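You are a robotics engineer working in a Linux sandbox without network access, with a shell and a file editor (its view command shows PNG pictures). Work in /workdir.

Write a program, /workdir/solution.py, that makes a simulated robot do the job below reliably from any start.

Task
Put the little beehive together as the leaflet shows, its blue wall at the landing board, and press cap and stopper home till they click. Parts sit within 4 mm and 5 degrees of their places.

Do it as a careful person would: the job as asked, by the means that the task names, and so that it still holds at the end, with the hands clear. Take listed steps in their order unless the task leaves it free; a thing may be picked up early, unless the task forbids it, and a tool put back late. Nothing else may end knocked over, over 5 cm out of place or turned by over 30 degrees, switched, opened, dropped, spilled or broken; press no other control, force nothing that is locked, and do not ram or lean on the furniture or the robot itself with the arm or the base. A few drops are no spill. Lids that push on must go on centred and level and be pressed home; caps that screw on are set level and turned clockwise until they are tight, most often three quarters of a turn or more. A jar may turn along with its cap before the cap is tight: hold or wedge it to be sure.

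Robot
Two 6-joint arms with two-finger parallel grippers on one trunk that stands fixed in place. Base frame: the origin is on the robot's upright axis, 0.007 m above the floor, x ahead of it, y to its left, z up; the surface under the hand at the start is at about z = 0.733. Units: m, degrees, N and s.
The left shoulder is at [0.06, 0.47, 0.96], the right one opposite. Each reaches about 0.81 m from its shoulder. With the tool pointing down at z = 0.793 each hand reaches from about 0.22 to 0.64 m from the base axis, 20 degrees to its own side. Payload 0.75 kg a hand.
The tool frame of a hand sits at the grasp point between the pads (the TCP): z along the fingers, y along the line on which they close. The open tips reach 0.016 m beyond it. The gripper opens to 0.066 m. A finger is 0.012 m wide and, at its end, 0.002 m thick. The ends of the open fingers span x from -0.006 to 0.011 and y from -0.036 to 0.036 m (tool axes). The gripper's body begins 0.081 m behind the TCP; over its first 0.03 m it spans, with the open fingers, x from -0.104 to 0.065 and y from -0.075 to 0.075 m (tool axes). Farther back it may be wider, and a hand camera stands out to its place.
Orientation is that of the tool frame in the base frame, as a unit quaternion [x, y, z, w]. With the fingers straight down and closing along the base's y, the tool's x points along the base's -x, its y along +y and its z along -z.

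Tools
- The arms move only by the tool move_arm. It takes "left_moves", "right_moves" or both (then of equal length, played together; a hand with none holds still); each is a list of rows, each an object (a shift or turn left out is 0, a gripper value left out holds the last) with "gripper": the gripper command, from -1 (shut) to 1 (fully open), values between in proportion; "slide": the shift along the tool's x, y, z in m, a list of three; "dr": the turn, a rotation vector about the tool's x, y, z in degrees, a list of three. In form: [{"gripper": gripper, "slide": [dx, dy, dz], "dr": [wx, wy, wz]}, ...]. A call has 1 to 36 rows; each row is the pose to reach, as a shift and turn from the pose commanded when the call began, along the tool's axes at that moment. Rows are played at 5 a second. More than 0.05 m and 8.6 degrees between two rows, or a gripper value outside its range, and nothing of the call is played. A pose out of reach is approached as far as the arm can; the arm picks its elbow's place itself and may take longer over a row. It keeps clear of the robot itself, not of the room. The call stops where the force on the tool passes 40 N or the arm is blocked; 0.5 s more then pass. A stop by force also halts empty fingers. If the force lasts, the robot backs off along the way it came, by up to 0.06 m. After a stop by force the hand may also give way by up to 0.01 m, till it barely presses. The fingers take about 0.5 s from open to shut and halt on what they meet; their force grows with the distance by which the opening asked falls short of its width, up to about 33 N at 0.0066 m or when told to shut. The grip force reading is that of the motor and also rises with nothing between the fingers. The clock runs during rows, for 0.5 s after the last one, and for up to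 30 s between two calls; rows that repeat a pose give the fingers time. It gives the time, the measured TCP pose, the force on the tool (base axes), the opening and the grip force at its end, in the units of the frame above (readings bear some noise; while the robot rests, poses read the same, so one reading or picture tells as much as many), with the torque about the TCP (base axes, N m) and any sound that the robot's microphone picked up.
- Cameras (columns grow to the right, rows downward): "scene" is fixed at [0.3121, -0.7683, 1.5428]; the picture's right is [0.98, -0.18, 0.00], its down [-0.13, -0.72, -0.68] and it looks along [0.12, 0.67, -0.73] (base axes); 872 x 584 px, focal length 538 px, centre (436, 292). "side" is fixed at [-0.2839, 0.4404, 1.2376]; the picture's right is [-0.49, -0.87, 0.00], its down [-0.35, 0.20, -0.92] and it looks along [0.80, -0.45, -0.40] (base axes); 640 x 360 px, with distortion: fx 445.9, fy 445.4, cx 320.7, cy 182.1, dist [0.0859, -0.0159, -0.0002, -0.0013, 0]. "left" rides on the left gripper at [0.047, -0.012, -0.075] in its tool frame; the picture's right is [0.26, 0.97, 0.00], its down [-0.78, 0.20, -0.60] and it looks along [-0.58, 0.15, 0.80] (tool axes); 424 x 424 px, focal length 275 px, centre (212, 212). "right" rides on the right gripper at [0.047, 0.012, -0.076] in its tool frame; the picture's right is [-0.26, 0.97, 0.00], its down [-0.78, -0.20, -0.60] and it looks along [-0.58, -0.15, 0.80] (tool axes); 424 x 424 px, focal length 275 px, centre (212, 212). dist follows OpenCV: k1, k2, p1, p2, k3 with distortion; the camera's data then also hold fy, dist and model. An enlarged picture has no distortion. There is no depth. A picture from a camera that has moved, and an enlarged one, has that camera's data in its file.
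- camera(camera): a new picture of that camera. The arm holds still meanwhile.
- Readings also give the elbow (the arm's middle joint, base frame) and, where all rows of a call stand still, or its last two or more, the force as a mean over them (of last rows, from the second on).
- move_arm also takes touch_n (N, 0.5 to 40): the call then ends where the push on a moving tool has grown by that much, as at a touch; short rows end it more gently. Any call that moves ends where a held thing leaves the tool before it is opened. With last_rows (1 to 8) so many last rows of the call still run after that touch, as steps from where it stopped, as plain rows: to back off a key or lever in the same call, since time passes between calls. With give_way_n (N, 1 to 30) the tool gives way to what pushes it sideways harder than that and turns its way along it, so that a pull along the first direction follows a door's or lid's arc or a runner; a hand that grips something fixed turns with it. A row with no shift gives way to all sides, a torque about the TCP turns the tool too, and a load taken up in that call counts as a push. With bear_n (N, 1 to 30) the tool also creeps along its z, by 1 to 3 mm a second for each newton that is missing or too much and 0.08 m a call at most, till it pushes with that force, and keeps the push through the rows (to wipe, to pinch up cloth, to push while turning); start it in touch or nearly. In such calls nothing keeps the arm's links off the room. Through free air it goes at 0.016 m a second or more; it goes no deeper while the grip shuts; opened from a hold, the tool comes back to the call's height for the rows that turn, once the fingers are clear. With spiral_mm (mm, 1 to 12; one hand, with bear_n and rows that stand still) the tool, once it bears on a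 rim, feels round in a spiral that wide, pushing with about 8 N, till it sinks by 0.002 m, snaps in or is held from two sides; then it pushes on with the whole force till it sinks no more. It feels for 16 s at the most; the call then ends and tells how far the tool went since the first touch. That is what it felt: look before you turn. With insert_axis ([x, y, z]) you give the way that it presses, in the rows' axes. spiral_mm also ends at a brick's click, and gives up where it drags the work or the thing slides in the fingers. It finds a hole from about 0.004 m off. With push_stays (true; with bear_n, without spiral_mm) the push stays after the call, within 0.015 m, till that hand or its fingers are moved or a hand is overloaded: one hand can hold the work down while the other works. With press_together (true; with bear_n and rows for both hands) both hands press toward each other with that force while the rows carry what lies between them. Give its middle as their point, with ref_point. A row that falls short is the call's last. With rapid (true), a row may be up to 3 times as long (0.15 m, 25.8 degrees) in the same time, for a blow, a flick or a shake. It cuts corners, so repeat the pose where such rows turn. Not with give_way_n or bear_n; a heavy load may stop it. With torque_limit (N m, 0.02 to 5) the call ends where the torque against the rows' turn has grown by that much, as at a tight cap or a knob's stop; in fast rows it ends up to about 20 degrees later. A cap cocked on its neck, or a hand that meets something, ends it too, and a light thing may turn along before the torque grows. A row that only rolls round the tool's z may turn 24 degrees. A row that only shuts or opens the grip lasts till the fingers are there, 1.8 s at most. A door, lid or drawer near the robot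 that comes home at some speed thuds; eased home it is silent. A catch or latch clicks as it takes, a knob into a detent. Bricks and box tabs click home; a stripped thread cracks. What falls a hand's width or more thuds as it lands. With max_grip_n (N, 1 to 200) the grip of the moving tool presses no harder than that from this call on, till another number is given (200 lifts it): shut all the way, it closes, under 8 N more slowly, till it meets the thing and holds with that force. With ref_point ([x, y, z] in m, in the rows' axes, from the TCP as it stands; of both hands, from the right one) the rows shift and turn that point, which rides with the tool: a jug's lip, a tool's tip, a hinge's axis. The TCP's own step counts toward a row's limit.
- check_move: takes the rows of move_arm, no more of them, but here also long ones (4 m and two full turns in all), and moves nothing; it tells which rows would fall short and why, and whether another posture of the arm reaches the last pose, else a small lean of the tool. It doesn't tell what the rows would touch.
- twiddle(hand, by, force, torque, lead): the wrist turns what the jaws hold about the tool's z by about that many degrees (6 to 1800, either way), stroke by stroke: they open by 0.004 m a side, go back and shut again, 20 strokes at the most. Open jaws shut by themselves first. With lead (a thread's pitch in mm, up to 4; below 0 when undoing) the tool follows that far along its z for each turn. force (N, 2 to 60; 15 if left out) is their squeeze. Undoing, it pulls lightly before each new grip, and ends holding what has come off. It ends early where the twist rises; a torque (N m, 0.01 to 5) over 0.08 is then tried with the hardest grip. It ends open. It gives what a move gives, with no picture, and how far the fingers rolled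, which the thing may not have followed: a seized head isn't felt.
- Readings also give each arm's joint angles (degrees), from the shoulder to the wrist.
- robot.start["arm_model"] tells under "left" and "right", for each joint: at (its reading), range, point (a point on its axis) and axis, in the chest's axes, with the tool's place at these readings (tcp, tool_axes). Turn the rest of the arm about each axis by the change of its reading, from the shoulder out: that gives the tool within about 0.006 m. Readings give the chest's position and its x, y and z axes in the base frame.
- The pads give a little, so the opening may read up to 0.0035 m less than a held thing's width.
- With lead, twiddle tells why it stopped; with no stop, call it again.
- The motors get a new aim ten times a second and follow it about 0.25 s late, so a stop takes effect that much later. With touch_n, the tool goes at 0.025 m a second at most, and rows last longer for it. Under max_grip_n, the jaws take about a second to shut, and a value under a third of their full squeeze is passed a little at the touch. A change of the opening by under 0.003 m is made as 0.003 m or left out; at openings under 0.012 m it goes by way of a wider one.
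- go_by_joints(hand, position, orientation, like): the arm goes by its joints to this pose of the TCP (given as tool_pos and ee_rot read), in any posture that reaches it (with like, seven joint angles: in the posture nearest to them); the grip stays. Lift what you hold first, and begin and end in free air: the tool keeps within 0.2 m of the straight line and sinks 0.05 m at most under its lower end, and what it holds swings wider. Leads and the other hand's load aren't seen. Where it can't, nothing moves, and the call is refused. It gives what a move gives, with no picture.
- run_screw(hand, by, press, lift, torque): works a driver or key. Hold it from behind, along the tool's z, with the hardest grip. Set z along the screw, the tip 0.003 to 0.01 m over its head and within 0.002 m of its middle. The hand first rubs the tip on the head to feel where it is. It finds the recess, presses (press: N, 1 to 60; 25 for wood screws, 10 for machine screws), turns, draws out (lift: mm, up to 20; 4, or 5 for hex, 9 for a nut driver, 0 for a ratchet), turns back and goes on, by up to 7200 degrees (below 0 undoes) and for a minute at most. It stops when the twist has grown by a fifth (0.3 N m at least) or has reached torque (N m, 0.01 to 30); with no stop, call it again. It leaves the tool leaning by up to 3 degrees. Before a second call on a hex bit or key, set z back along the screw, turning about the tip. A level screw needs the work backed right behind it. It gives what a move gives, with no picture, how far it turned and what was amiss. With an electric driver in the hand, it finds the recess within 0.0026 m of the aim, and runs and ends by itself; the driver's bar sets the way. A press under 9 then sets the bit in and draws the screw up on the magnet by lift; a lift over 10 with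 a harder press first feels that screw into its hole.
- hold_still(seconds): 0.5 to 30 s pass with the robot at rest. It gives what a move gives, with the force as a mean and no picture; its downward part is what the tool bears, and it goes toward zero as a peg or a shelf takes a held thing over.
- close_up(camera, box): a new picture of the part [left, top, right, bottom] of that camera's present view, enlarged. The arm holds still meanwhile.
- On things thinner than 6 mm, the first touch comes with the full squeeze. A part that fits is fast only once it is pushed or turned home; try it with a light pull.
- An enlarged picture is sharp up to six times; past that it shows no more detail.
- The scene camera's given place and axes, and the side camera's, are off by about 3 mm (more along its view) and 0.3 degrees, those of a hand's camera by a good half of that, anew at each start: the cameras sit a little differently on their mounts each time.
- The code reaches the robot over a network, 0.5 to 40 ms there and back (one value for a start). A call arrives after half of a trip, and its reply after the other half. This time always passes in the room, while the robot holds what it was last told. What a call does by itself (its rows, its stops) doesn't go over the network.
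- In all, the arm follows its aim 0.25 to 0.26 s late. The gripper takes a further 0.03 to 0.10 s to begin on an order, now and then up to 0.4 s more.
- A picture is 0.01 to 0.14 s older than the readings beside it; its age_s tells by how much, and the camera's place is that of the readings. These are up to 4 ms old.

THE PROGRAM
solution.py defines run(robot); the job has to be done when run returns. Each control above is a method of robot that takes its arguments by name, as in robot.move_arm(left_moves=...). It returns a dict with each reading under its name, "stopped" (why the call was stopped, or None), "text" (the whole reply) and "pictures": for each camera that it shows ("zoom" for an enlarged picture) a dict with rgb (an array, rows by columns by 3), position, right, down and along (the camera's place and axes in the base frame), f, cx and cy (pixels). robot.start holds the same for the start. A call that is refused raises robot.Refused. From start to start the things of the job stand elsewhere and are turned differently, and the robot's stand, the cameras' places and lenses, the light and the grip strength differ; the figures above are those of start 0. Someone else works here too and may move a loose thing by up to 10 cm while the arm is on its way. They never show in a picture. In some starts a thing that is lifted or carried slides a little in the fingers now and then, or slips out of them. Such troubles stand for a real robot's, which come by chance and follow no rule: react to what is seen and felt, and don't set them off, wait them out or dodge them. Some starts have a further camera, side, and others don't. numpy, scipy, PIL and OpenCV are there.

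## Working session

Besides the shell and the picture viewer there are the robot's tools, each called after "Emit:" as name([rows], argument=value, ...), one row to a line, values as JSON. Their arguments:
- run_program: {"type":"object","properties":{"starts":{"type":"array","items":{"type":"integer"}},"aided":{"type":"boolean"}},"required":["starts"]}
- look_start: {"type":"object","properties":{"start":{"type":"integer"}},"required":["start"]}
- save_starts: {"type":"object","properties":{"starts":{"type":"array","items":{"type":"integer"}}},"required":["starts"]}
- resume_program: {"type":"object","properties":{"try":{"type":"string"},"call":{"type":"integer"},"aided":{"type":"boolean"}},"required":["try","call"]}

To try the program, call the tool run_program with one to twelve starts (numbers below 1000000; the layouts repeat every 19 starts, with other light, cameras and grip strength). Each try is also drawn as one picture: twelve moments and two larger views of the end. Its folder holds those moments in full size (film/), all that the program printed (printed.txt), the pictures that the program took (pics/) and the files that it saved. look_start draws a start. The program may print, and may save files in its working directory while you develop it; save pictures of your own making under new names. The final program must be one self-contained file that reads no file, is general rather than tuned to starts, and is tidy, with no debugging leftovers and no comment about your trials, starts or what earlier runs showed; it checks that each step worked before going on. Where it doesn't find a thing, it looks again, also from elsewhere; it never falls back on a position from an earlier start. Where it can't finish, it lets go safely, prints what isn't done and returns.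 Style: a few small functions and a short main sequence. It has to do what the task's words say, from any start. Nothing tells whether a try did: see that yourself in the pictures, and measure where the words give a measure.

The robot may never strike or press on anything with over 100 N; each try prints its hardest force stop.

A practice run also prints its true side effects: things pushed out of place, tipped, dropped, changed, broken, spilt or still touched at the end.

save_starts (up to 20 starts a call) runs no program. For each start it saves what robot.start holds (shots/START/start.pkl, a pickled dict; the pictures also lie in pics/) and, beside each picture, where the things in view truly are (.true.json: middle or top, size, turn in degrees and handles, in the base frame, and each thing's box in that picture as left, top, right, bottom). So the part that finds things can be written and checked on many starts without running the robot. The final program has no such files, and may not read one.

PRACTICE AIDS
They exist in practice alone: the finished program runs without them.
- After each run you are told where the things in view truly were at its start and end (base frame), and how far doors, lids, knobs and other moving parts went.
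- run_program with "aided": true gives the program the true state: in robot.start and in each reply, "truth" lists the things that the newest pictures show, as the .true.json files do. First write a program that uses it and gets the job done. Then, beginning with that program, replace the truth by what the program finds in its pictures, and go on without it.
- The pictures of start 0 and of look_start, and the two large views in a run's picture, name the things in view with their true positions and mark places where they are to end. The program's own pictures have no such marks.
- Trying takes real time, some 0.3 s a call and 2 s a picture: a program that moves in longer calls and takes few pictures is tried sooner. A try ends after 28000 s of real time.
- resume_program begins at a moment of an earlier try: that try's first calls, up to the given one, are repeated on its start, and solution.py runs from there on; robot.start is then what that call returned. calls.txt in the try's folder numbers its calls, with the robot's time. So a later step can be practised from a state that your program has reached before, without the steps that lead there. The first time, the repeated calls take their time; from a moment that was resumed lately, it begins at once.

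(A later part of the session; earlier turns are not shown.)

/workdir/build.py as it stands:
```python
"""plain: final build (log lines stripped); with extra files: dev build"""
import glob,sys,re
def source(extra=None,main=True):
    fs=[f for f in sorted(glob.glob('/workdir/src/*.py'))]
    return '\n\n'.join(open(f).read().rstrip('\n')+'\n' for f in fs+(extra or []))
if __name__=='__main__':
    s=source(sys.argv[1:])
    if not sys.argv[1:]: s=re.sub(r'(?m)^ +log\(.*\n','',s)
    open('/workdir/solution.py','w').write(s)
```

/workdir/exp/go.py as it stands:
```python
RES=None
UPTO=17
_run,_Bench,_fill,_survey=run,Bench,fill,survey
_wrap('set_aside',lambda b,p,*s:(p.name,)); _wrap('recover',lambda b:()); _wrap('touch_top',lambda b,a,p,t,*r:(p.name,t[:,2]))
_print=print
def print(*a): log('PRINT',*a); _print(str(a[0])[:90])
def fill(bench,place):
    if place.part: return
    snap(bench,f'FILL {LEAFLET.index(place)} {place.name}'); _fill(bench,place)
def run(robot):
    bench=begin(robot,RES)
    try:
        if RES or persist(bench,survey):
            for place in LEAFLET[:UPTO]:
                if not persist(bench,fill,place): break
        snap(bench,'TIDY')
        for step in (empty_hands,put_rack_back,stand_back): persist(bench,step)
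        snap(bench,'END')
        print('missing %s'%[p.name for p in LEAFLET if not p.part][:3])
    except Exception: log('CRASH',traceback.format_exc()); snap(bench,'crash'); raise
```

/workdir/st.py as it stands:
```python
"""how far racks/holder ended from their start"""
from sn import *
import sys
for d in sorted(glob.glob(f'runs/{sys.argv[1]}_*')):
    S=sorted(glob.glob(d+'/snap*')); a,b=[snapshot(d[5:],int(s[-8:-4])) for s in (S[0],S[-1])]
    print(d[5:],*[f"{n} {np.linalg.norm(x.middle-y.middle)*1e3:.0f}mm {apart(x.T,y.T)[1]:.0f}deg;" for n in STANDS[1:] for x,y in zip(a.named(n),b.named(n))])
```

Emit:
run_program(starts=[4,3,5,7,8], aided=true)

```text
start 4: the program ran to its end; ended at 256 s after 260 calls; force stops 0; side effects: mh end1 is still touched; picture: runs/061_start4/film.png
truly, at the start (base frame, m): hive floor middle [0.507, -0.066, 0.8], turned -86.0 degrees; blue front wall middle [0.556, 0.206, 0.791], turned -78.0 degrees; white back wall middle [0.605, 0.217, 0.791], turned -78.0 degrees; end wall middle [0.511, 0.196, 0.791], turned -78.0 degrees; end wall middle [0.47, 0.187, 0.791], turned -78.0 degrees; yellow entrance slide middle [0.401, -0.143, 0.735], turned 97.0 degrees; green vent slide middle [0.327, -0.23, 0.735], turned 148.0 degrees; comb frame middle [0.325, 0.352, 0.781], turned -86.0 degrees; comb frame middle [0.329, 0.308, 0.781], turned -86.0 degrees; comb frame middle [0.332, 0.264, 0.781], turned -86.0 degrees; comb frame middle [0.335, 0.22, 0.781], turned -86.0 degrees; black feeder middle [0.338, 0.173, 0.781], turned -86.0 degrees; sugar slab middle [0.341, 0.128, 0.776], turned -86.0 degrees; crown board middle [0.356, -0.412, 0.744], turned -90.0 degrees; queen cage middle [0.663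, -0.129, 0.767], turned 139.0 degrees; hive roof middle [0.589, -0.434, 0.766], turned 169.0 degrees
truly, at the end (base frame, m): hive floor middle [0.507, -0.066, 0.8], turned -86.0 degrees; blue front wall middle [0.557, 0.203, 0.791], turned -78.0 degrees; white back wall middle [0.605, 0.213, 0.791], turned -78.0 degrees; end wall middle [0.511, 0.193, 0.791], turned -78.0 degrees; end wall middle [0.339, 0.376, 0.893], turned -177.0 degrees; yellow entrance slide middle [0.401, -0.143, 0.735], turned 97.0 degrees; green vent slide middle [0.327, -0.23, 0.735], turned 148.0 degrees; comb frame middle [0.326, 0.351, 0.781], turned -86.0 degrees; comb frame middle [0.329, 0.307, 0.781], turned -86.0 degrees; comb frame middle [0.332, 0.263, 0.781], turned -86.0 degrees; comb frame middle [0.335, 0.219, 0.781], turned -86.0 degrees; black feeder middle [0.338, 0.172, 0.781], turned -86.0 degrees; sugar slab middle [0.341, 0.127, 0.776], turned -86.0 degrees; crown board middle [0.356, -0.412, 0.744], turned -90.0 degrees; queen cage middle [0.663, -0.129, 0.767], turned 139.0 degrees; hive roof middle [0.589, -0.434, 0.766], turned 169.0 degrees
HELD 0 end wall
HELD 1 end wall
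HELD 2 end wall

start 3: the program ran to its end; ended at 151 s after 166 calls; force stops 0; side effects: none; picture: runs/061_start3/film.png
truly, at the start (base frame, m): hive floor middle [0.564, -0.085, 0.811], turned -106.0 degrees; blue front wall middle [0.655, 0.182, 0.802], turned -95.0 degrees; white back wall middle [0.705, 0.178, 0.802], turned -95.0 degrees; end wall middle [0.609, 0.186, 0.802], turned -95.0 degrees; end wall middle [0.568, 0.19, 0.802], turned -95.0 degrees; yellow entrance slide middle [0.406, -0.113, 0.746], turned 157.0 degrees; green vent slide middle [0.331, -0.03, 0.789], turned -98.0 degrees; comb frame middle [0.483, 0.328, 0.792], turned -104.0 degrees; comb frame middle [0.472, 0.285, 0.792], turned -104.0 degrees; comb frame middle [0.461, 0.243, 0.792], turned -104.0 degrees; comb frame middle [0.45, 0.2, 0.792], turned -104.0 degrees; black feeder middle [0.556, 0.422, 0.786], turned -48.0 degrees; sugar slab middle [0.427, 0.11, 0.787], turned -104.0 degrees; crown board middle [0.293, -0.352, 0.755], turned -103.0 degrees; queen cage middle [0.275, -0.206, 0.778], turned 87.0 degrees; hive roof middle [0.519, -0.394, 0.777], turned -131.0 degrees
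truly, at the end (base frame, m): hive floor middle [0.564, -0.085, 0.811], turned -106.0 degrees; blue front wall middle [0.655, 0.182, 0.802], turned -95.0 degrees; white back wall middle [0.705, 0.178, 0.802], turned -95.0 degrees; end wall middle [0.609, 0.186, 0.802], turned -95.0 degrees; end wall middle [0.568, 0.19, 0.802], turned -95.0 degrees; yellow entrance slide middle [0.406, -0.113, 0.746], turned 157.0 degrees; green vent slide middle [0.331, -0.03, 0.789], turned -98.0 degrees; comb frame middle [0.483, 0.328, 0.792], turned -104.0 degrees; comb frame middle [0.472, 0.285, 0.792], turned -104.0 degrees; comb frame middle [0.461, 0.243, 0.792], turned -104.0 degrees; comb frame middle [0.45, 0.2, 0.792], turned -104.0 degrees; black feeder middle [0.628, 0.38, 0.755], turned 164.0 degrees; sugar slab middle [0.527, 0.457, 0.751], turned 26.0 degrees; crown board middle [0.293, -0.352, 0.755], turned -103.0 degrees; queen cage middle [0.275, -0.206, 0.778], turned 87.0 degrees; hive roof middle [0.519, -0.394, 0.777], turned -131.0 degrees
HELD 0 slab
no grasp
no grasp
no grasp

start 5: the program ran to its end; ended at 428 s after 399 calls; force stops 0; side effects: mh end1 is still touched; picture: runs/061_start5/film.png
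truly, at the start (base frame, m): hive floor middle [0.608, -0.164, 0.806], turned -77.0 degrees; blue front wall middle [0.667, 0.112, 0.797], turned -118.0 degrees; white back wall middle [0.711, 0.088, 0.797], turned -118.0 degrees; end wall middle [0.626, 0.133, 0.797], turned -118.0 degrees; end wall middle [0.589, 0.153, 0.797], turned -118.0 degrees; yellow entrance slide middle [0.421, -0.314, 0.747], turned -129.0 degrees; green vent slide middle [0.331, -0.127, 0.757], turned 62.0 degrees; comb frame middle [0.458, 0.269, 0.787], turned -102.0 degrees; comb frame middle [0.449, 0.225, 0.787], turned -102.0 degrees; comb frame middle [0.44, 0.182, 0.787], turned -102.0 degrees; comb frame middle [0.431, 0.139, 0.787], turned -102.0 degrees; black feeder middle [0.474, 0.354, 0.781], turned -136.0 degrees; sugar slab middle [0.412, 0.048, 0.782], turned -102.0 degrees; crown board middle [0.358, -0.556, 0.75], turned -94.0 degrees; queen cage middle [0.437, -0.175, 0.773], turned 110.0 degrees; hive roof middle [0.577, -0.522, 0.772], turned -110.0 degrees
truly, at the end (base frame, m): hive floor middle [0.608, -0.164, 0.806], turned -77.0 degrees; blue front wall middle [0.665, 0.181, 0.797], turned -164.0 degrees; white back wall middle [0.679, 0.133, 0.797], turned -164.0 degrees; end wall middle [0.65, 0.233, 0.797], turned -164.0 degrees; end wall middle [0.651, 0.297, 0.844], turned -115.0 degrees; yellow entrance slide middle [0.421, -0.314, 0.747], turned -129.0 degrees; green vent slide middle [0.331, -0.127, 0.757], turned 62.0 degrees; comb frame middle [0.457, 0.262, 0.787], turned -102.0 degrees; comb frame middle [0.449, 0.225, 0.787], turned -102.0 degrees; comb frame middle [0.44, 0.182, 0.787], turned -102.0 degrees; comb frame middle [0.431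, 0.139, 0.787], turned -102.0 degrees; black feeder middle [0.424, 0.379, 0.75], turned 71.0 degrees; sugar slab middle [0.412, 0.048, 0.782], turned -102.0 degrees; crown board middle [0.358, -0.556, 0.75], turned -94.0 degrees; queen cage middle [0.437, -0.175, 0.773], turned 110.0 degrees; hive roof middle [0.577, -0.522, 0.772], turned -110.0 degrees
HELD 0 end wall
HELD 1 end wall
the end wall is not where it was
HELD 2 end wall

start 7: the program ran to its end; ended at 319 s after 296 calls; force stops 0; side effects: mh end1 is still touched; picture: runs/061_start7/film.png
truly, at the start (base frame, m): hive floor middle [0.607, -0.083, 0.805], turned -87.0 degrees; blue front wall middle [0.604, 0.178, 0.796], turned -82.0 degrees; white back wall middle [0.653, 0.185, 0.796], turned -82.0 degrees; end wall middle [0.558, 0.172, 0.796], turned -82.0 degrees; end wall middle [0.517, 0.166, 0.796], turned -82.0 degrees; yellow entrance slide middle [0.383, 0.046, 0.74], turned -63.0 degrees; green vent slide middle [0.509, -0.2, 0.753], turned -143.0 degrees; comb frame middle [0.392, 0.35, 0.786], turned -82.0 degrees; comb frame middle [0.399, 0.306, 0.786], turned -82.0 degrees; comb frame middle [0.405, 0.263, 0.786], turned -82.0 degrees; comb frame middle [0.411, 0.219, 0.786], turned -82.0 degrees; black feeder middle [0.418, 0.173, 0.786], turned -82.0 degrees; sugar slab middle [0.425, 0.127, 0.781], turned -82.0 degrees; crown board middle [0.458, -0.413, 0.749], turned -80.0 degrees; queen cage middle [0.469, -0.102, 0.772], turned -143.0 degrees; hive roof middle [0.668, -0.403, 0.771], turned -75.0 degrees
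truly, at the end (base frame, m): hive floor middle [0.607, -0.083, 0.805], turned -87.0 degrees; blue front wall middle [0.604, 0.174, 0.796], turned -82.0 degrees; white back wall middle [0.654, 0.181, 0.796], turned -82.0 degrees; end wall middle [0.558, 0.167, 0.796], turned -82.0 degrees; end wall middle [0.6, 0.284, 0.924], turned 118.0 degrees; yellow entrance slide middle [0.383, 0.046, 0.74], turned -63.0 degrees; green vent slide middle [0.509, -0.2, 0.753], turned -143.0 degrees; comb frame middle [0.392, 0.347, 0.786], turned -82.0 degrees; comb frame middle [0.398, 0.304, 0.786], turned -82.0 degrees; comb frame middle [0.405, 0.26, 0.786], turned -82.0 degrees; comb frame middle [0.411, 0.217, 0.786], turned -82.0 degrees; black feeder middle [0.418, 0.17, 0.786], turned -82.0 degrees; sugar slab middle [0.424, 0.125, 0.781], turned -82.0 degrees; crown board middle [0.458, -0.413, 0.749], turned -80.0 degrees; queen cage middle [0.469, -0.102, 0.772], turned -143.0 degrees; hive roof middle [0.668, -0.403, 0.771], turned -75.0 degrees
HELD 0 end wall
HELD 1 end wall
HELD 2 end wall

start 8: the program ran to its end; ended at 345 s after 339 calls; force stops 0; side effects: mh end1 is still touched; picture: runs/061_start8/film.png
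truly, at the start (base frame, m): hive floor middle [0.627, -0.104, 0.804], turned -95.0 degrees; blue front wall middle [0.659, 0.184, 0.795], turned -93.0 degrees; white back wall middle [0.709, 0.181, 0.795], turned -93.0 degrees; end wall middle [0.613, 0.186, 0.795], turned -93.0 degrees; end wall middle [0.571, 0.188, 0.795], turned -93.0 degrees; yellow entrance slide middle [0.389, -0.208, 0.74], turned -158.0 degrees; green vent slide middle [0.354, -0.081, 0.74], turned -117.0 degrees; comb frame middle [0.42, 0.259, 0.785], turned -96.0 degrees; comb frame middle [0.415, 0.215, 0.785], turned -96.0 degrees; comb frame middle [0.41, 0.171, 0.785], turned -96.0 degrees; comb frame middle [0.406, 0.128, 0.785], turned -96.0 degrees; black feeder middle [0.4, 0.081, 0.785], turned -96.0 degrees; sugar slab middle [0.395, 0.035, 0.781], turned -96.0 degrees; crown board middle [0.426, -0.406, 0.748], turned -79.0 degrees; queen cage middle [0.474, -0.161, 0.772], turned -70.0 degrees; hive roof middle [0.653, -0.393, 0.771], turned -70.0 degrees
truly, at the end (base frame, m): hive floor middle [0.627, -0.104, 0.804], turned -95.0 degrees; blue front wall middle [0.644, 0.182, 0.795], turned -81.0 degrees; white back wall middle [0.693, 0.189, 0.795], turned -81.0 degrees; end wall middle [0.591, 0.174, 0.795], turned -81.0 degrees; end wall middle [0.577, 0.284, 0.922], turned 64.0 degrees; yellow entrance slide middle [0.389, -0.208, 0.74], turned -158.0 degrees; green vent slide middle [0.354, -0.081, 0.74], turned -117.0 degrees; comb frame middle [0.418, 0.248, 0.786], turned -97.0 degrees; comb frame middle [0.415, 0.211, 0.785], turned -96.0 degrees; comb frame middle [0.41, 0.167, 0.785], turned -96.0 degrees; comb frame middle [0.405, 0.123, 0.785],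 turned -96.0 degrees; black feeder middle [0.4, 0.077, 0.785], turned -96.0 degrees; sugar slab middle [0.394, 0.031, 0.781], turned -96.0 degrees; crown board middle [0.426, -0.406, 0.748], turned -79.0 degrees; queen cage middle [0.474, -0.161, 0.772], turned -70.0 degrees; hive roof middle [0.653, -0.393, 0.771], turned -70.0 degrees
HELD 0 end wall
HELD 1 end wall
HELD 2 end wall
```

```bash
cd /workdir; for s in 4 3 5 7 8; do echo == $s; grep -E "PRINT|TIPPED|TOUCH_TOP|VAR" runs/061_start$s/log.txt | sed -E 's/ read .* short/ short/; s/ lean .*//; s/(TOUCH_TOP).*/\1/; s/ [0-9]+\]/]/; s/ +/ /g' | cut -c1-100 | head -24 | tr '\n' ' '; echo; done
```

```text
== 4
[112] PRINT HELD 0 end wall [147] TIPPED 4 wall rack [13.9 2.7 0.7 0.2 -0.3 -1.5] [166] TIPPED 22 wall rack [-0.3 -2.5 0.2 0.2 0. -0.4] [185] PRINT HELD 1 end wall [200] TOUCH_TOP [241] TIPPED 22 frame rack [-4.1 -1.3 0.5 0.1 -0.1 -0.3] [260] PRINT HELD 2 end wall 
== 3
[115] PRINT HELD 0 slab [154] PRINT no grasp [161] PRINT no grasp [166] PRINT no grasp 
== 5
[167] PRINT HELD 0 end wall [197] TOUCH_TOP [240] TIPPED 4 wall rack [17.5 4.1 0.5 -0.1 -0.3 0.2] [259] TIPPED 22 wall rack [ 1.7 -3.1 0.3 -0.1 0.1 0. ] [279] PRINT HELD 1 end wall [294] TOUCH_TOP [341] PRINT the end wall is not where it was [380] TIPPED 22 wall rack [ 4.9 -0.8 0.5 0.1 0.1 -0.1] [399] PRINT HELD 2 end wall 
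== 7
[112] PRINT HELD 0 end wall [137] TOUCH_TOP [180] TIPPED 22 frame rack [ 0.7 -1.1 0.3 -0. 0. 0.1] [199] PRINT HELD 1 end wall [215] TOUCH_TOP [258] TIPPED 4 wall rack [29.9 8.9 0.6 0.1 -0.2 3.6] [277] TIPPED 22 wall rack [ 5.1 -2.1 0.2 0.2 0. -0.4] [296] PRINT HELD 2 end wall 
== 8
[146] PRINT HELD 0 end wall [167] TOUCH_TOP [206] TIPPED 4 frame rack [-17.3 1.2 0.6 0.2 -0.1 -0.3] [225] TIPPED 22 frame rack [-1.1 -2.5 0.3 0.3 0. 0.2] [244] PRINT HELD 1 end wall [258] TOUCH_TOP [298] TIPPED 4 wall rack [18.2 0.8 0. 0.2 -0.2 0.5] [317] TIPPED 22 wall rack [-1. -1.9 0.2 0.1 0.1 0.4] [339] PRINT HELD 2 end wall 
```

```bash
cd /workdir; for s in 3 5; do echo == $s; grep -E "feeder|thud|PRINT|TIPPED|TOUCH" runs/061_start$s/log.txt | cut -c1-130 | tail -14; done; timeout 500 ./mk 2 5
```

```text
== 3
[14 15] find feeder scene False 0.31 [560.8 421.5 773.9] -49 tilt 0 cpu 0.5
[51 51] find feeder right False 0.29 [560.5 416.2 779.8] -48 tilt 0 cpu 0.6
[68 66] find feeder right False 0.30 [560.5 417.3 778.9] -48 tilt 0 cpu 0.5
[78 79] find feeder right True 0.30 [561.6 417.1 777.7] -48 tilt 0 cpu 0.8
[115 108] PRINT HELD 0 slab
[125 121] look feeder 0.02/498 moved [ 1.4 -1.2 -0.1  0.   0.  -0. ] 2 views all 0.48 cpu 0.4
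[131 129] find feeder scene False 0.41 [633.  380.7 746. ] -135 tilt 90 cpu 1.2
[139 152] find feeder left False 0.20 [634.  375.5 749.2] -127 tilt 90 cpu 5.0
[145 173] find feeder left False 0.20 [633.3 375.7 748.9] -63 tilt 90 cpu 5.3
[151 189] find feeder left True 0.24 [632.3 376.1 748.4] -46 tilt 90 cpu 6.0
[154 198] PRINT no grasp
[161 209] PRINT no grasp
[166 218] PRINT no grasp
== 5
[177 241] look feeder 0.02/435 moved [ 0.4 -3.  -0.1  0.   0.   0.1] 2 views all 0.46 cpu 0.3
[184 248] find feeder scene False 0.12 [ 226.8 -358.5  785.5] 55 tilt 83 cpu 1.2
[192 266] find feeder left False 0.37 [421.8 380.5 749.7] 161 tilt 90 cpu 4.7
[197 278] find feeder left True 0.36 [422.2 380.8 749. ] 161 tilt 90 cpu 6.2
[197 280] TOUCH_TOP end wall [ 0.  0. -1.]
[239 325] look feeder 0.50/642 moved [ 0.2 -0.5 -4.   2.   6.8 -0.5] 3 views all 0.63 cpu 0.4
[240 328]    TIPPED 4 wall rack [17.5  4.1  0.5 -0.1 -0.3  0.2] lean [ 0.3  0.1 -1. ] x [ 0.2 -1.  -0. ]
[259 355]    TIPPED 22 wall rack [ 1.7 -3.1  0.3 -0.1  0.1  0. ] lean [ 0.3  0.  -1. ] x [ 0. -1. -0.]
[279 369] PRINT HELD 1 end wall
[281 375] move_arm ['heard: thud']
[294 393] TOUCH_TOP end wall [ 0.  0. -1.]
[341 443] PRINT the end wall is not where it was
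[380 488]    TIPPED 22 wall rack [ 4.9 -0.8  0.5  0.1  0.1 -0.1] lean [ 0.3  0.1 -1. ] x [-0.2  1.  -0. ]
[399 500] PRINT HELD 2 end wall
missing []
missing []
```

```bash
cd /workdir && python3 build.py exp/devkit.py exp/go.py && rm -f runs/05*/look*.pkl runs/060*/look*.pkl && du -sh runs
```

```text
5.4G	runs
```

Emit:
run_program(starts=[178,179,180,181,182,183,184])

```text
start 178: the program ran to its end; ended at 1402 s after 1743 calls; force stops 0; side effects: none; picture: runs/062_start178/film.png
truly, at the start (base frame, m): hive floor middle [0.607, -0.083, 0.804], turned -87.0 degrees; blue front wall middle [0.604, 0.178, 0.795], turned -82.0 degrees; white back wall middle [0.653, 0.185, 0.795], turned -82.0 degrees; end wall middle [0.558, 0.172, 0.795], turned -82.0 degrees; end wall middle [0.517, 0.166, 0.795], turned -82.0 degrees; yellow entrance slide middle [0.383, 0.046, 0.74], turned -63.0 degrees; green vent slide middle [0.509, -0.2, 0.752], turned -143.0 degrees; comb frame middle [0.392, 0.35, 0.785], turned -82.0 degrees; comb frame middle [0.399, 0.306, 0.785], turned -82.0 degrees; comb frame middle [0.405, 0.263, 0.785], turned -82.0 degrees; comb frame middle [0.411, 0.219, 0.785], turned -82.0 degrees; black feeder middle [0.418, 0.173, 0.785], turned -82.0 degrees; sugar slab middle [0.425, 0.127, 0.78], turned -82.0 degrees; crown board middle [0.458, -0.413, 0.748], turned -80.0 degrees; queen cage middle [0.469, -0.102, 0.771], turned -143.0 degrees; hive roof middle [0.668, -0.403, 0.77], turned -75.0 degrees
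truly, at the end (base frame, m): hive floor middle [0.48, -0.354, 0.804], turned -88.0 degrees; blue front wall middle [0.43, -0.356, 0.819], turned -88.0 degrees; white back wall middle [0.556, -0.351, 0.819], turned 92.0 degrees; end wall middle [0.49, -0.253, 0.819], turned 2.0 degrees; end wall middle [0.497, -0.455, 0.819], turned 2.0 degrees; yellow entrance slide middle [0.416, -0.357, 0.806], turned -88.0 degrees; green vent slide middle [0.571, -0.351, 0.806], turned 92.0 degrees; comb frame middle [0.494, -0.354, 0.819], turned -87.0 degrees; comb frame middle [0.493, -0.318, 0.819], turned -88.0 degrees; comb frame middle [0.496, -0.388, 0.819], turned -88.0 degrees; comb frame middle [0.492, -0.283, 0.819], turned -88.0 degrees; black feeder middle [0.496, -0.423, 0.819], turned -88.0 degrees; sugar slab middle [0.498, -0.423, 0.818], turned -88.0 degrees; crown board middle [0.494, -0.354, 0.873], turned -88.0 degrees; queen cage middle [0.493, -0.336, 0.849], turned -125.0 degrees; hive roof middle [0.493, -0.354, 0.893], turned 92.0 degrees
the cap is not where it was
the fingers do not get round the roof
the fingers do not get round the roof
missing []

start 179: the program ran to its end; ended at 1360 s after 1649 calls; force stops 0; side effects: none; picture: runs/062_start179/film.png
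truly, at the start (base frame, m): hive floor middle [0.627, -0.104, 0.802], turned -95.0 degrees; blue front wall middle [0.659, 0.184, 0.793], turned -93.0 degrees; white back wall middle [0.709, 0.181, 0.793], turned -93.0 degrees; end wall middle [0.613, 0.186, 0.793], turned -93.0 degrees; end wall middle [0.571, 0.188, 0.793], turned -93.0 degrees; yellow entrance slide middle [0.389, -0.208, 0.738], turned -158.0 degrees; green vent slide middle [0.354, -0.081, 0.738], turned -117.0 degrees; comb frame middle [0.42, 0.259, 0.783], turned -96.0 degrees; comb frame middle [0.415, 0.215, 0.783], turned -96.0 degrees; comb frame middle [0.41, 0.171, 0.783], turned -96.0 degrees; comb frame middle [0.406, 0.128, 0.783], turned -96.0 degrees; black feeder middle [0.4, 0.081, 0.783], turned -96.0 degrees; sugar slab middle [0.395, 0.035, 0.779], turned -96.0 degrees; crown board middle [0.426, -0.406, 0.746], turned -79.0 degrees; queen cage middle [0.474, -0.161, 0.77], turned -70.0 degrees; hive roof middle [0.653, -0.393, 0.769], turned -70.0 degrees
truly, at the end (base frame, m): hive floor middle [0.513, -0.368, 0.802], turned -150.0 degrees; blue front wall middle [0.488, -0.325, 0.817], turned -150.0 degrees; white back wall middle [0.552, -0.434, 0.817], turned 30.0 degrees; end wall middle [0.607, -0.328, 0.817], turned 120.0 degrees; end wall middle [0.433, -0.431, 0.817], turned -60.0 degrees; yellow entrance slide middle [0.481, -0.313, 0.805], turned -150.0 degrees; green vent slide middle [0.559, -0.446, 0.805], turned 30.0 degrees; comb frame middle [0.579, -0.344, 0.817], turned 31.0 degrees; comb frame middle [0.49, -0.398, 0.817], turned -149.0 degrees; comb frame middle [0.55, -0.362, 0.817], turned -149.0 degrees; comb frame middle [0.52, -0.38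, 0.817], turned -150.0 degrees; black feeder middle [0.46, -0.416, 0.817], turned -149.0 degrees; sugar slab middle [0.459, -0.414, 0.817], turned -149.0 degrees; crown board middle [0.52, -0.38, 0.871], turned -150.0 degrees; queen cage middle [0.535, -0.371, 0.848], turned -144.0 degrees; hive roof middle [0.521, -0.38, 0.892], turned 30.0 degrees
the roof is not where it was
the fingers do not get round the feeder
the fingers do not get round the feeder
missing []

start 180: the program ran to its end; ended at 1129 s after 1355 calls; force stops 0; side effects: none; picture: runs/062_start180/film.png
truly, at the start (base frame, m): hive floor middle [0.52, -0.213, 0.803], turned -109.0 degrees; blue front wall middle [0.621, 0.023, 0.794], turned -109.0 degrees; white back wall middle [0.669, 0.007, 0.794], turned -109.0 degrees; end wall middle [0.578, 0.038, 0.794], turned -109.0 degrees; end wall middle [0.538, 0.052, 0.794], turned -109.0 degrees; yellow entrance slide middle [0.381, -0.17, 0.739], turned -24.0 degrees; green vent slide middle [0.353, -0.349, 0.739], turned 48.0 degrees; comb frame middle [0.423, 0.198, 0.784], turned -101.0 degrees; comb frame middle [0.415, 0.155, 0.784], turned -101.0 degrees; comb frame middle [0.406, 0.112, 0.784], turned -101.0 degrees; comb frame middle [0.398, 0.069, 0.784], turned -101.0 degrees; black feeder middle [0.665, 0.212, 0.778], turned 108.0 degrees; sugar slab middle [0.38, -0.023, 0.78], turned -101.0 degrees; crown board middle [0.284, -0.443, 0.747], turned -102.0 degrees; queen cage middle [0.25, -0.168, 0.771], turned 6.0 degrees; hive roof middle [0.501, -0.495, 0.77], turned -100.0 degrees
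truly, at the end (base frame, m): hive floor middle [0.448, -0.218, 0.803], turned -88.0 degrees; blue front wall middle [0.399, -0.22, 0.818], turned -88.0 degrees; white back wall middle [0.525, -0.215, 0.818], turned 92.0 degrees; end wall middle [0.458, -0.117, 0.818], turned -178.0 degrees; end wall middle [0.466, -0.319, 0.818], turned -178.0 degrees; yellow entrance slide middle [0.384, -0.221, 0.806], turned -88.0 degrees; green vent slide middle [0.54, -0.215, 0.806], turned 92.0 degrees; comb frame middle [0.46, -0.147, 0.818], turned -88.0 degrees; comb frame middle [0.464, -0.252, 0.818], turned -88.0 degrees; comb frame middle [0.46, -0.182, 0.818], turned -88.0 degrees; comb frame middle [0.46, -0.218, 0.818], turned 92.0 degrees; black feeder middle [0.465, -0.287, 0.818], turned 92.0 degrees; sugar slab middle [0.463, -0.288, 0.818], turned -88.0 degrees; crown board middle [0.461, -0.219, 0.872], turned -88.0 degrees; hive roof middle [0.463, -0.218, 0.893], turned -88.0 degrees; pink cage cap middle [0.46, -0.202, 0.884], turned -30.0 degrees
missing []

start 181: the program ran to its end; ended at 1258 s after 1507 calls; force stops 0; side effects: none; picture: runs/062_start181/film.png
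truly, at the start (base frame, m): hive floor middle [0.581, -0.206, 0.816], turned 81.0 degrees; blue front wall middle [0.632, 0.101, 0.807], turned -100.0 degrees; white back wall middle [0.681, 0.092, 0.807], turned -100.0 degrees; end wall middle [0.587, 0.109, 0.807], turned -100.0 degrees; end wall middle [0.545, 0.116, 0.807], turned -100.0 degrees; yellow entrance slide middle [0.35, -0.243, 0.767], turned 92.0 degrees; green vent slide middle [0.435, -0.035, 0.751], turned 50.0 degrees; comb frame middle [0.414, 0.263, 0.797], turned -84.0 degrees; comb frame middle [0.419, 0.22, 0.797], turned -84.0 degrees; comb frame middle [0.424, 0.176, 0.797], turned -84.0 degrees; comb frame middle [0.429, 0.132, 0.797], turned -84.0 degrees; black feeder middle [0.434, 0.085, 0.797], turned -84.0 degrees; sugar slab middle [0.439, 0.04, 0.792], turned -84.0 degrees; crown board middle [0.425, -0.481, 0.76], turned -111.0 degrees; queen cage middle [0.423, -0.292, 0.783], turned 41.0 degrees; hive roof middle [0.624, -0.498, 0.782], turned -89.0 degrees
truly, at the end (base frame, m): hive floor middle [0.516, -0.244, 0.816], turned 93.0 degrees; blue front wall middle [0.566, -0.241, 0.831], turned 93.0 degrees; white back wall middle [0.44, -0.247, 0.831], turned -87.0 degrees; end wall middle [0.508, -0.346, 0.831], turned 3.0 degrees; end wall middle [0.498, -0.144, 0.831], turned -177.0 degrees; yellow entrance slide middle [0.581, -0.24, 0.818], turned 93.0 degrees; green vent slide middle [0.425, -0.248, 0.818], turned -87.0 degrees; comb frame middle [0.504, -0.243, 0.831], turned -87.0 degrees; comb frame middle [0.503, -0.278, 0.831], turned -87.0 degrees; comb frame middle [0.5, -0.209, 0.831], turned -88.0 degrees; comb frame middle [0.506, -0.314, 0.831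], turned -88.0 degrees; black feeder middle [0.499, -0.174, 0.831], turned -88.0 degrees; sugar slab middle [0.502, -0.172, 0.83], turned -88.0 degrees; crown board middle [0.503, -0.243, 0.885], turned 93.0 degrees; queen cage middle [0.503, -0.261, 0.861], turned 62.0 degrees; hive roof middle [0.503, -0.244, 0.905], turned 93.0 degrees
missing []

start 182: the program ran to its end; ended at 1838 s after 2056 calls; force stops 12, the hardest at 40 N; side effects: none; picture: runs/062_start182/film.png
truly, at the start (base frame, m): hive floor middle [0.594, -0.09, 0.803], turned -127.0 degrees; blue front wall middle [0.766, 0.121, 0.794], turned -123.0 degrees; white back wall middle [0.808, 0.093, 0.794], turned -123.0 degrees; end wall middle [0.728, 0.146, 0.794], turned -123.0 degrees; end wall middle [0.692, 0.169, 0.794], turned -123.0 degrees; yellow entrance slide middle [0.414, -0.212, 0.744], turned 126.0 degrees; green vent slide middle [0.528, 0.047, 0.739], turned 96.0 degrees; comb frame middle [0.671, 0.323, 0.784], turned -126.0 degrees; comb frame middle [0.645, 0.287, 0.784], turned -126.0 degrees; comb frame middle [0.619, 0.252, 0.784], turned -126.0 degrees; comb frame middle [0.593, 0.216, 0.784], turned -126.0 degrees; black feeder middle [0.566, 0.178, 0.784], turned -126.0 degrees; sugar slab middle [0.539, 0.141, 0.779], turned -126.0 degrees; crown board middle [0.243, -0.262, 0.747], turned -115.0 degrees; queen cage middle [0.383, 0.041, 0.77], turned 149.0 degrees; hive roof middle [0.413, -0.391, 0.769], turned -139.0 degrees
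truly, at the end (base frame, m): hive floor middle [0.451, -0.298, 0.803], turned -146.0 degrees; blue front wall middle [0.424, -0.257, 0.818], turned -146.0 degrees; white back wall middle [0.495, -0.361, 0.818], turned 34.0 degrees; end wall middle [0.542, -0.252, 0.818], turned 124.0 degrees; end wall middle [0.375, -0.365, 0.818], turned -56.0 degrees; yellow entrance slide middle [0.416, -0.245, 0.805], turned -146.0 degrees; green vent slide middle [0.502, -0.373, 0.805], turned 34.0 degrees; comb frame middle [0.517, -0.269, 0.818], turned -146.0 degrees; comb frame middle [0.43, -0.328, 0.818], turned -146.0 degrees; comb frame middle [0.489, -0.29, 0.818], turned -146.0 degrees; comb frame middle [0.459, -0.309, 0.818], turned 34.0 degrees; black feeder middle [0.401, -0.347, 0.818], turned -146.0 degrees; sugar slab middle [0.402, -0.348, 0.817], turned 34.0 degrees; queen cage middle [0.474, -0.299, 0.848], turned 139.0 degrees; hive roof middle [0.46, -0.309, 0.892], turned 34.0 degrees; pink cage cap middle [0.474, -0.299, 0.883], turned -138.0 degrees
the fingers missed the roof
the roof is not where it was
the fingers missed the roof
the wall rack is not where it was
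stopped in row 8 (left hand): the force on the tool passed its limit at 40 N (the readings
stopped in row 6 (left hand): the force on the tool passed its limit at 40 N (the readings
stopped in row 7 (left hand): the force on the tool passed its limit at 40 N (the readings
stopped in row 6 (left hand): the force on the tool passed its limit at 40 N (the readings
stopped in row 6 (left hand): the force on the tool passed its limit at 40 N (the readings
stopped in row 10 (left hand): the force on the tool passed its limit at 40 N (the reading
stopped in row 6 (left hand): the force on the tool passed its limit at 40 N (the readings
stopped in row 10 (left hand): the force on the tool passed its limit at 40 N (the reading
stopped in row 7 (left hand): the force on the tool passed its limit at 40 N (the readings
stopped in row 12 (left hand): the force on the tool passed its limit at 40 N (the reading
stopped in row 7 (left hand): the force on the tool passed its limit at 40 N (the readings
stopped in row 5 (left hand): the force on the tool passed its limit at 40 N (the readings
missing []

start 183: the program ran to its end; ended at 1102 s after 1441 calls; force stops 0; side effects: none; picture: runs/062_start183/film.png
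truly, at the start (base frame, m): hive floor middle [0.524, -0.162, 0.8], turned -85.0 degrees; blue front wall middle [0.576, 0.139, 0.791], turned -74.0 degrees; white back wall middle [0.624, 0.152, 0.791], turned -74.0 degrees; end wall middle [0.531, 0.126, 0.791], turned -74.0 degrees; end wall middle [0.491, 0.114, 0.791], turned -74.0 degrees; yellow entrance slide middle [0.496, -0.352, 0.735], turned -59.0 degrees; green vent slide middle [0.379, -0.085, 0.735], turned -67.0 degrees; comb frame middle [0.362, 0.234, 0.781], turned -103.0 degrees; comb frame middle [0.352, 0.191, 0.781], turned -103.0 degrees; comb frame middle [0.342, 0.148, 0.781], turned -103.0 degrees; comb frame middle [0.332, 0.106, 0.781], turned -103.0 degrees; black feeder middle [0.321, 0.06, 0.781], turned -103.0 degrees; sugar slab middle [0.311, 0.015, 0.776], turned -103.0 degrees; crown board middle [0.287, -0.439, 0.744], turned -93.0 degrees; queen cage middle [0.325, -0.29, 0.767], turned 40.0 degrees; hive roof middle [0.546, -0.553, 0.766], turned 12.0 degrees
truly, at the end (base frame, m): hive floor middle [0.492, -0.309, 0.8], turned -126.0 degrees; blue front wall middle [0.453, -0.279, 0.815], turned -126.0 degrees; white back wall middle [0.554, -0.354, 0.815], turned 54.0 degrees; end wall middle [0.563, -0.236, 0.815], turned 144.0 degrees; end wall middle [0.443, -0.398, 0.815], turned -36.0 degrees; yellow entrance slide middle [0.441, -0.271, 0.802], turned -126.0 degrees; green vent slide middle [0.566, -0.363, 0.802], turned 54.0 degrees; comb frame middle [0.546, -0.261, 0.815], turned -126.0 degrees; comb frame middle [0.482, -0.345, 0.815], turned 54.0 degrees; comb frame middle [0.525, -0.288, 0.815], turned -126.0 degrees; comb frame middle [0.503, -0.316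, 0.815], turned 54.0 degrees; black feeder middle [0.461, -0.373, 0.815], turned -126.0 degrees; sugar slab middle [0.461, -0.373, 0.814], turned -126.0 degrees; crown board middle [0.502, -0.317, 0.869], turned -126.0 degrees; queen cage middle [0.512, -0.303, 0.845], turned 51.0 degrees; hive roof middle [0.504, -0.317, 0.889], turned 53.0 degrees
missing []

start 184: the program ran to its end; ended at 1525 s after 1850 calls; force stops 0; side effects: none; picture: runs/062_start184/film.png
truly, at the start (base frame, m): hive floor middle [0.605, -0.05, 0.807], turned 110.0 degrees; blue front wall middle [0.563, 0.238, 0.798], turned -84.0 degrees; white back wall middle [0.612, 0.243, 0.798], turned -84.0 degrees; end wall middle [0.517, 0.233, 0.798], turned -84.0 degrees; end wall middle [0.475, 0.228, 0.798], turned -84.0 degrees; yellow entrance slide middle [0.43, -0.015, 0.742], turned -170.0 degrees; green vent slide middle [0.357, -0.214, 0.742], turned 95.0 degrees; comb frame middle [0.349, 0.307, 0.788], turned -82.0 degrees; comb frame middle [0.356, 0.263, 0.788], turned -82.0 degrees; comb frame middle [0.362, 0.22, 0.788], turned -82.0 degrees; comb frame middle [0.368, 0.176, 0.788], turned -82.0 degrees; black feeder middle [0.374, 0.414, 0.782], turned 147.0 degrees; sugar slab middle [0.382, 0.084, 0.783], turned -82.0 degrees; crown board middle [0.429, -0.385, 0.751], turned -96.0 degrees; queen cage middle [0.594, -0.26, 0.774], turned -78.0 degrees; hive roof middle [0.643, -0.444, 0.773], turned 95.0 degrees
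truly, at the end (base frame, m): hive floor middle [0.462, -0.284, 0.807], turned 66.0 degrees; blue front wall middle [0.507, -0.305, 0.822], turned 66.0 degrees; white back wall middle [0.392, -0.254, 0.822], turned -114.0 degrees; end wall middle [0.409, -0.371, 0.822], turned -24.0 degrees; end wall middle [0.491, -0.186, 0.822], turned 156.0 degrees; yellow entrance slide middle [0.52, -0.311, 0.809], turned 66.0 degrees; green vent slide middle [0.378, -0.248, 0.809], turned -114.0 degrees; comb frame middle [0.451, -0.279, 0.822], turned -114.0 degrees; comb frame middle [0.435, -0.311, 0.822], turned 66.0 degrees; comb frame middle [0.465, -0.247, 0.822], turned -114.0 degrees; comb frame middle [0.421, -0.342, 0.822], turned -114.0 degrees; black feeder middle [0.477, -0.214, 0.822], turned -114.0 degrees; sugar slab middle [0.477, -0.212, 0.821], turned -114.0 degrees; crown board middle [0.449, -0.279, 0.876], turned 66.0 degrees; queen cage middle [0.442, -0.295, 0.852], turned -91.0 degrees; hive roof middle [0.449, -0.279, 0.896], turned 66.0 degrees
the yellow slide does not sit right
the yellow slide is out of reach
the yellow slide is out of reach
the yellow slide is out of reach
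stopped in row 5 (right hand): the held thing left the tool; the commanded pose is now the
missing []
```

```bash
cd /workdir; python3 st.py 062; grep -nE "SNAP (TIDY|END)" runs/062_start182/log.txt; awk '/SNAP TIDY/{f=1} f' runs/062_start182/log.txt | grep -vE "look |glance|settle" | cut -c1-220 | head -30; grep -h -B1 -A22 "^def put_rack_back" src/k_dragging.py
```

```text
062_start178 wall rack 1mm 0deg; frame rack 1mm 0deg; holder 1mm 0deg;
062_start179 wall rack 32mm 12deg; frame rack 1mm 0deg; holder 1mm 0deg;
062_start180 wall rack 26mm 5deg; frame rack 1mm 0deg; holder 3mm 0deg;
062_start181 wall rack 32mm 11deg; frame rack 0mm 0deg; holder 3mm 0deg;
062_start182 wall rack 244mm 7deg; frame rack 2mm 0deg; holder 2mm 0deg;
062_start183 wall rack 2mm 0deg; frame rack 3mm 0deg; holder 2mm 0deg;
062_start184 wall rack 1mm 0deg; frame rack 2mm 0deg; holder 1mm 0deg;
679:[1704 2021] SNAP TIDY call 1704 clock 1474.1
837:[2056 2353] SNAP END call 2056 clock 1837.7
[1704 2021] SNAP TIDY call 1704 clock 1474.1
[1704 2022]    drag plan wall rack merit 0.0 from 120.3 [162.5 144.6 -19. ] 19 of 19 try 0 14004 []
[1705 2025] PINCH left wall rack lean 0 at [-78. -75.  25.] z [-0.4  0.6 -0.7] y [-0.9 -0.5  0. ] 0.0 q [-52.2  56.2  66.8  56.7  47.7 -97.6]
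[1718 2036] move_arm ['stopped in row 8 (left hand): the force on the tool passed its limit at 40 N (the readings are from after the stop); the commanded pose is now the measured one']
[1718 2036] PRINT stopped in row 8 (left hand): the force on the tool passed its limit at 40 N (the readings are from after the stop); the commanded pose is now the measured one
[1718 2036] RECOVER
[1726 2045]    drag plan wall rack merit 0.0 from 120.2 [154.4 140.9 -18.2] 18 of 18 try 0 12517 []
[1726 2045] PINCH left wall rack lean 0 at [-78. -75.  25.] z [-0.4  0.6 -0.7] y [-0.9 -0.5  0. ] 0.0 q [-52.   56.7  65.8  56.4  47.5 -96.5]
[1741 2059] move_arm ['stopped in row 6 (left hand): the force on the tool passed its limit at 40 N (the readings are from after the stop); the commanded pose is now the measured one']
[1741 2059] PRINT stopped in row 6 (left hand): the force on the tool passed its limit at 40 N (the readings are from after the stop); the commanded pose is now the measured one
[1741 2059] RECOVER
[1749 2067]    drag plan wall rack merit 0.0 from 120.1 [161.2 136.1 -18.7] 18 of 18 try 0 11216 []
[1749 2067] PINCH left wall rack lean 0 at [-78. -75.  25.] z [-0.4  0.6 -0.7] y [-0.9 -0.5  0. ] 0.0 q [-51.8  57.   65.1  56.2  47.2 -95.7]
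[1761 2079] move_arm ['stopped in row 7 (left hand): the force on the tool passed its limit at 40 N (the readings are from after the stop); the commanded pose is now the measured one']
[1761 2079] PRINT stopped in row 7 (left hand): the force on the tool passed its limit at 40 N (the readings are from after the stop); the commanded pose is now the measured one
[1761 2079] RECOVER
[1769 2088]    drag plan wall rack merit 0.0 from 120.1 [156.2 143.4 -18.1] 18 of 18 try 0 12857 []
[1769 2088] PINCH left wall rack lean 0 at [-78. -75.  25.] z [-0.4  0.6 -0.7] y [-0.9 -0.5  0. ] 0.0 q [-51.7  57.3  64.6  56.   47.1 -95.2]
[1782 2099] move_arm ['stopped in row 6 (left hand): the force on the tool passed its limit at 40 N (the readings are from after the stop); the commanded pose is now the measured one']
[1782 2099] PRINT stopped in row 6 (left hand): the force on the tool passed its limit at 40 N (the readings are from after the stop); the commanded pose is now the measured one
[1782 2099] RECOVER
[1790 2108]    drag plan wall rack merit 0.0 from 120.1 [151.4 146.4 -17.5] 18 of 18 try 0 13085 []
[1790 2108] PINCH left wall rack lean 0 at [-78. -75.  25.] z [-0.4  0.6 -0.7] y [-0.9 -0.5  0. ] 0.0 q [-51.6  57.4  64.3  55.9  47.  -94.8]
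[1806 2121] move_arm ['stopped in row 6 (left hand): the force on the tool passed its limit at 40 N (the readings are from after the stop); the commanded pose is now the measured one']
[1806 2121] PRINT stopped in row 6 (left hand): the force on the tool passed its limit at 40 N (the readings are from after the stop); the commanded pose is now the measured one
[1806 2121] RECOVER
[1814 2130]    drag plan wall rack merit 0.0 from 120.0 [158.2 151.4 -18.3] 19 of 19 try 0 12928 []
[1814 2130] PINCH left wall rack lean 0 at [-78. -75.  25.] z [-0.4  0.6 -0.7] y [-0.9 -0.5  0. ] 0.0 q [-51.5  57.7  63.8  55.8  46.9 -94.3]
[1827 2142] move_arm ['stopped in row 10 (left hand): the force on the tool passed its limit at 40 N (the readings are from after the stop); the commanded pose is now the measured one']
[1827 2142] PRINT stopped in row 10 (left hand): the force on the tool passed its limit at 40 N (the readings are from after the stop); the commanded pose is now the measured one

def put_rack_back(bench):
    """Slides the emptied wall rack back to where it stood."""
    for rack in bench.named("wall rack"):
        if rack.home is not None:
            bring(bench, Goal(rack, lambda poses: np.interp(straying(rack, poses), (0, 0.3, 20), (0, 25, 300)), 24))
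```

View /workdir/runs/062_start182/film.png

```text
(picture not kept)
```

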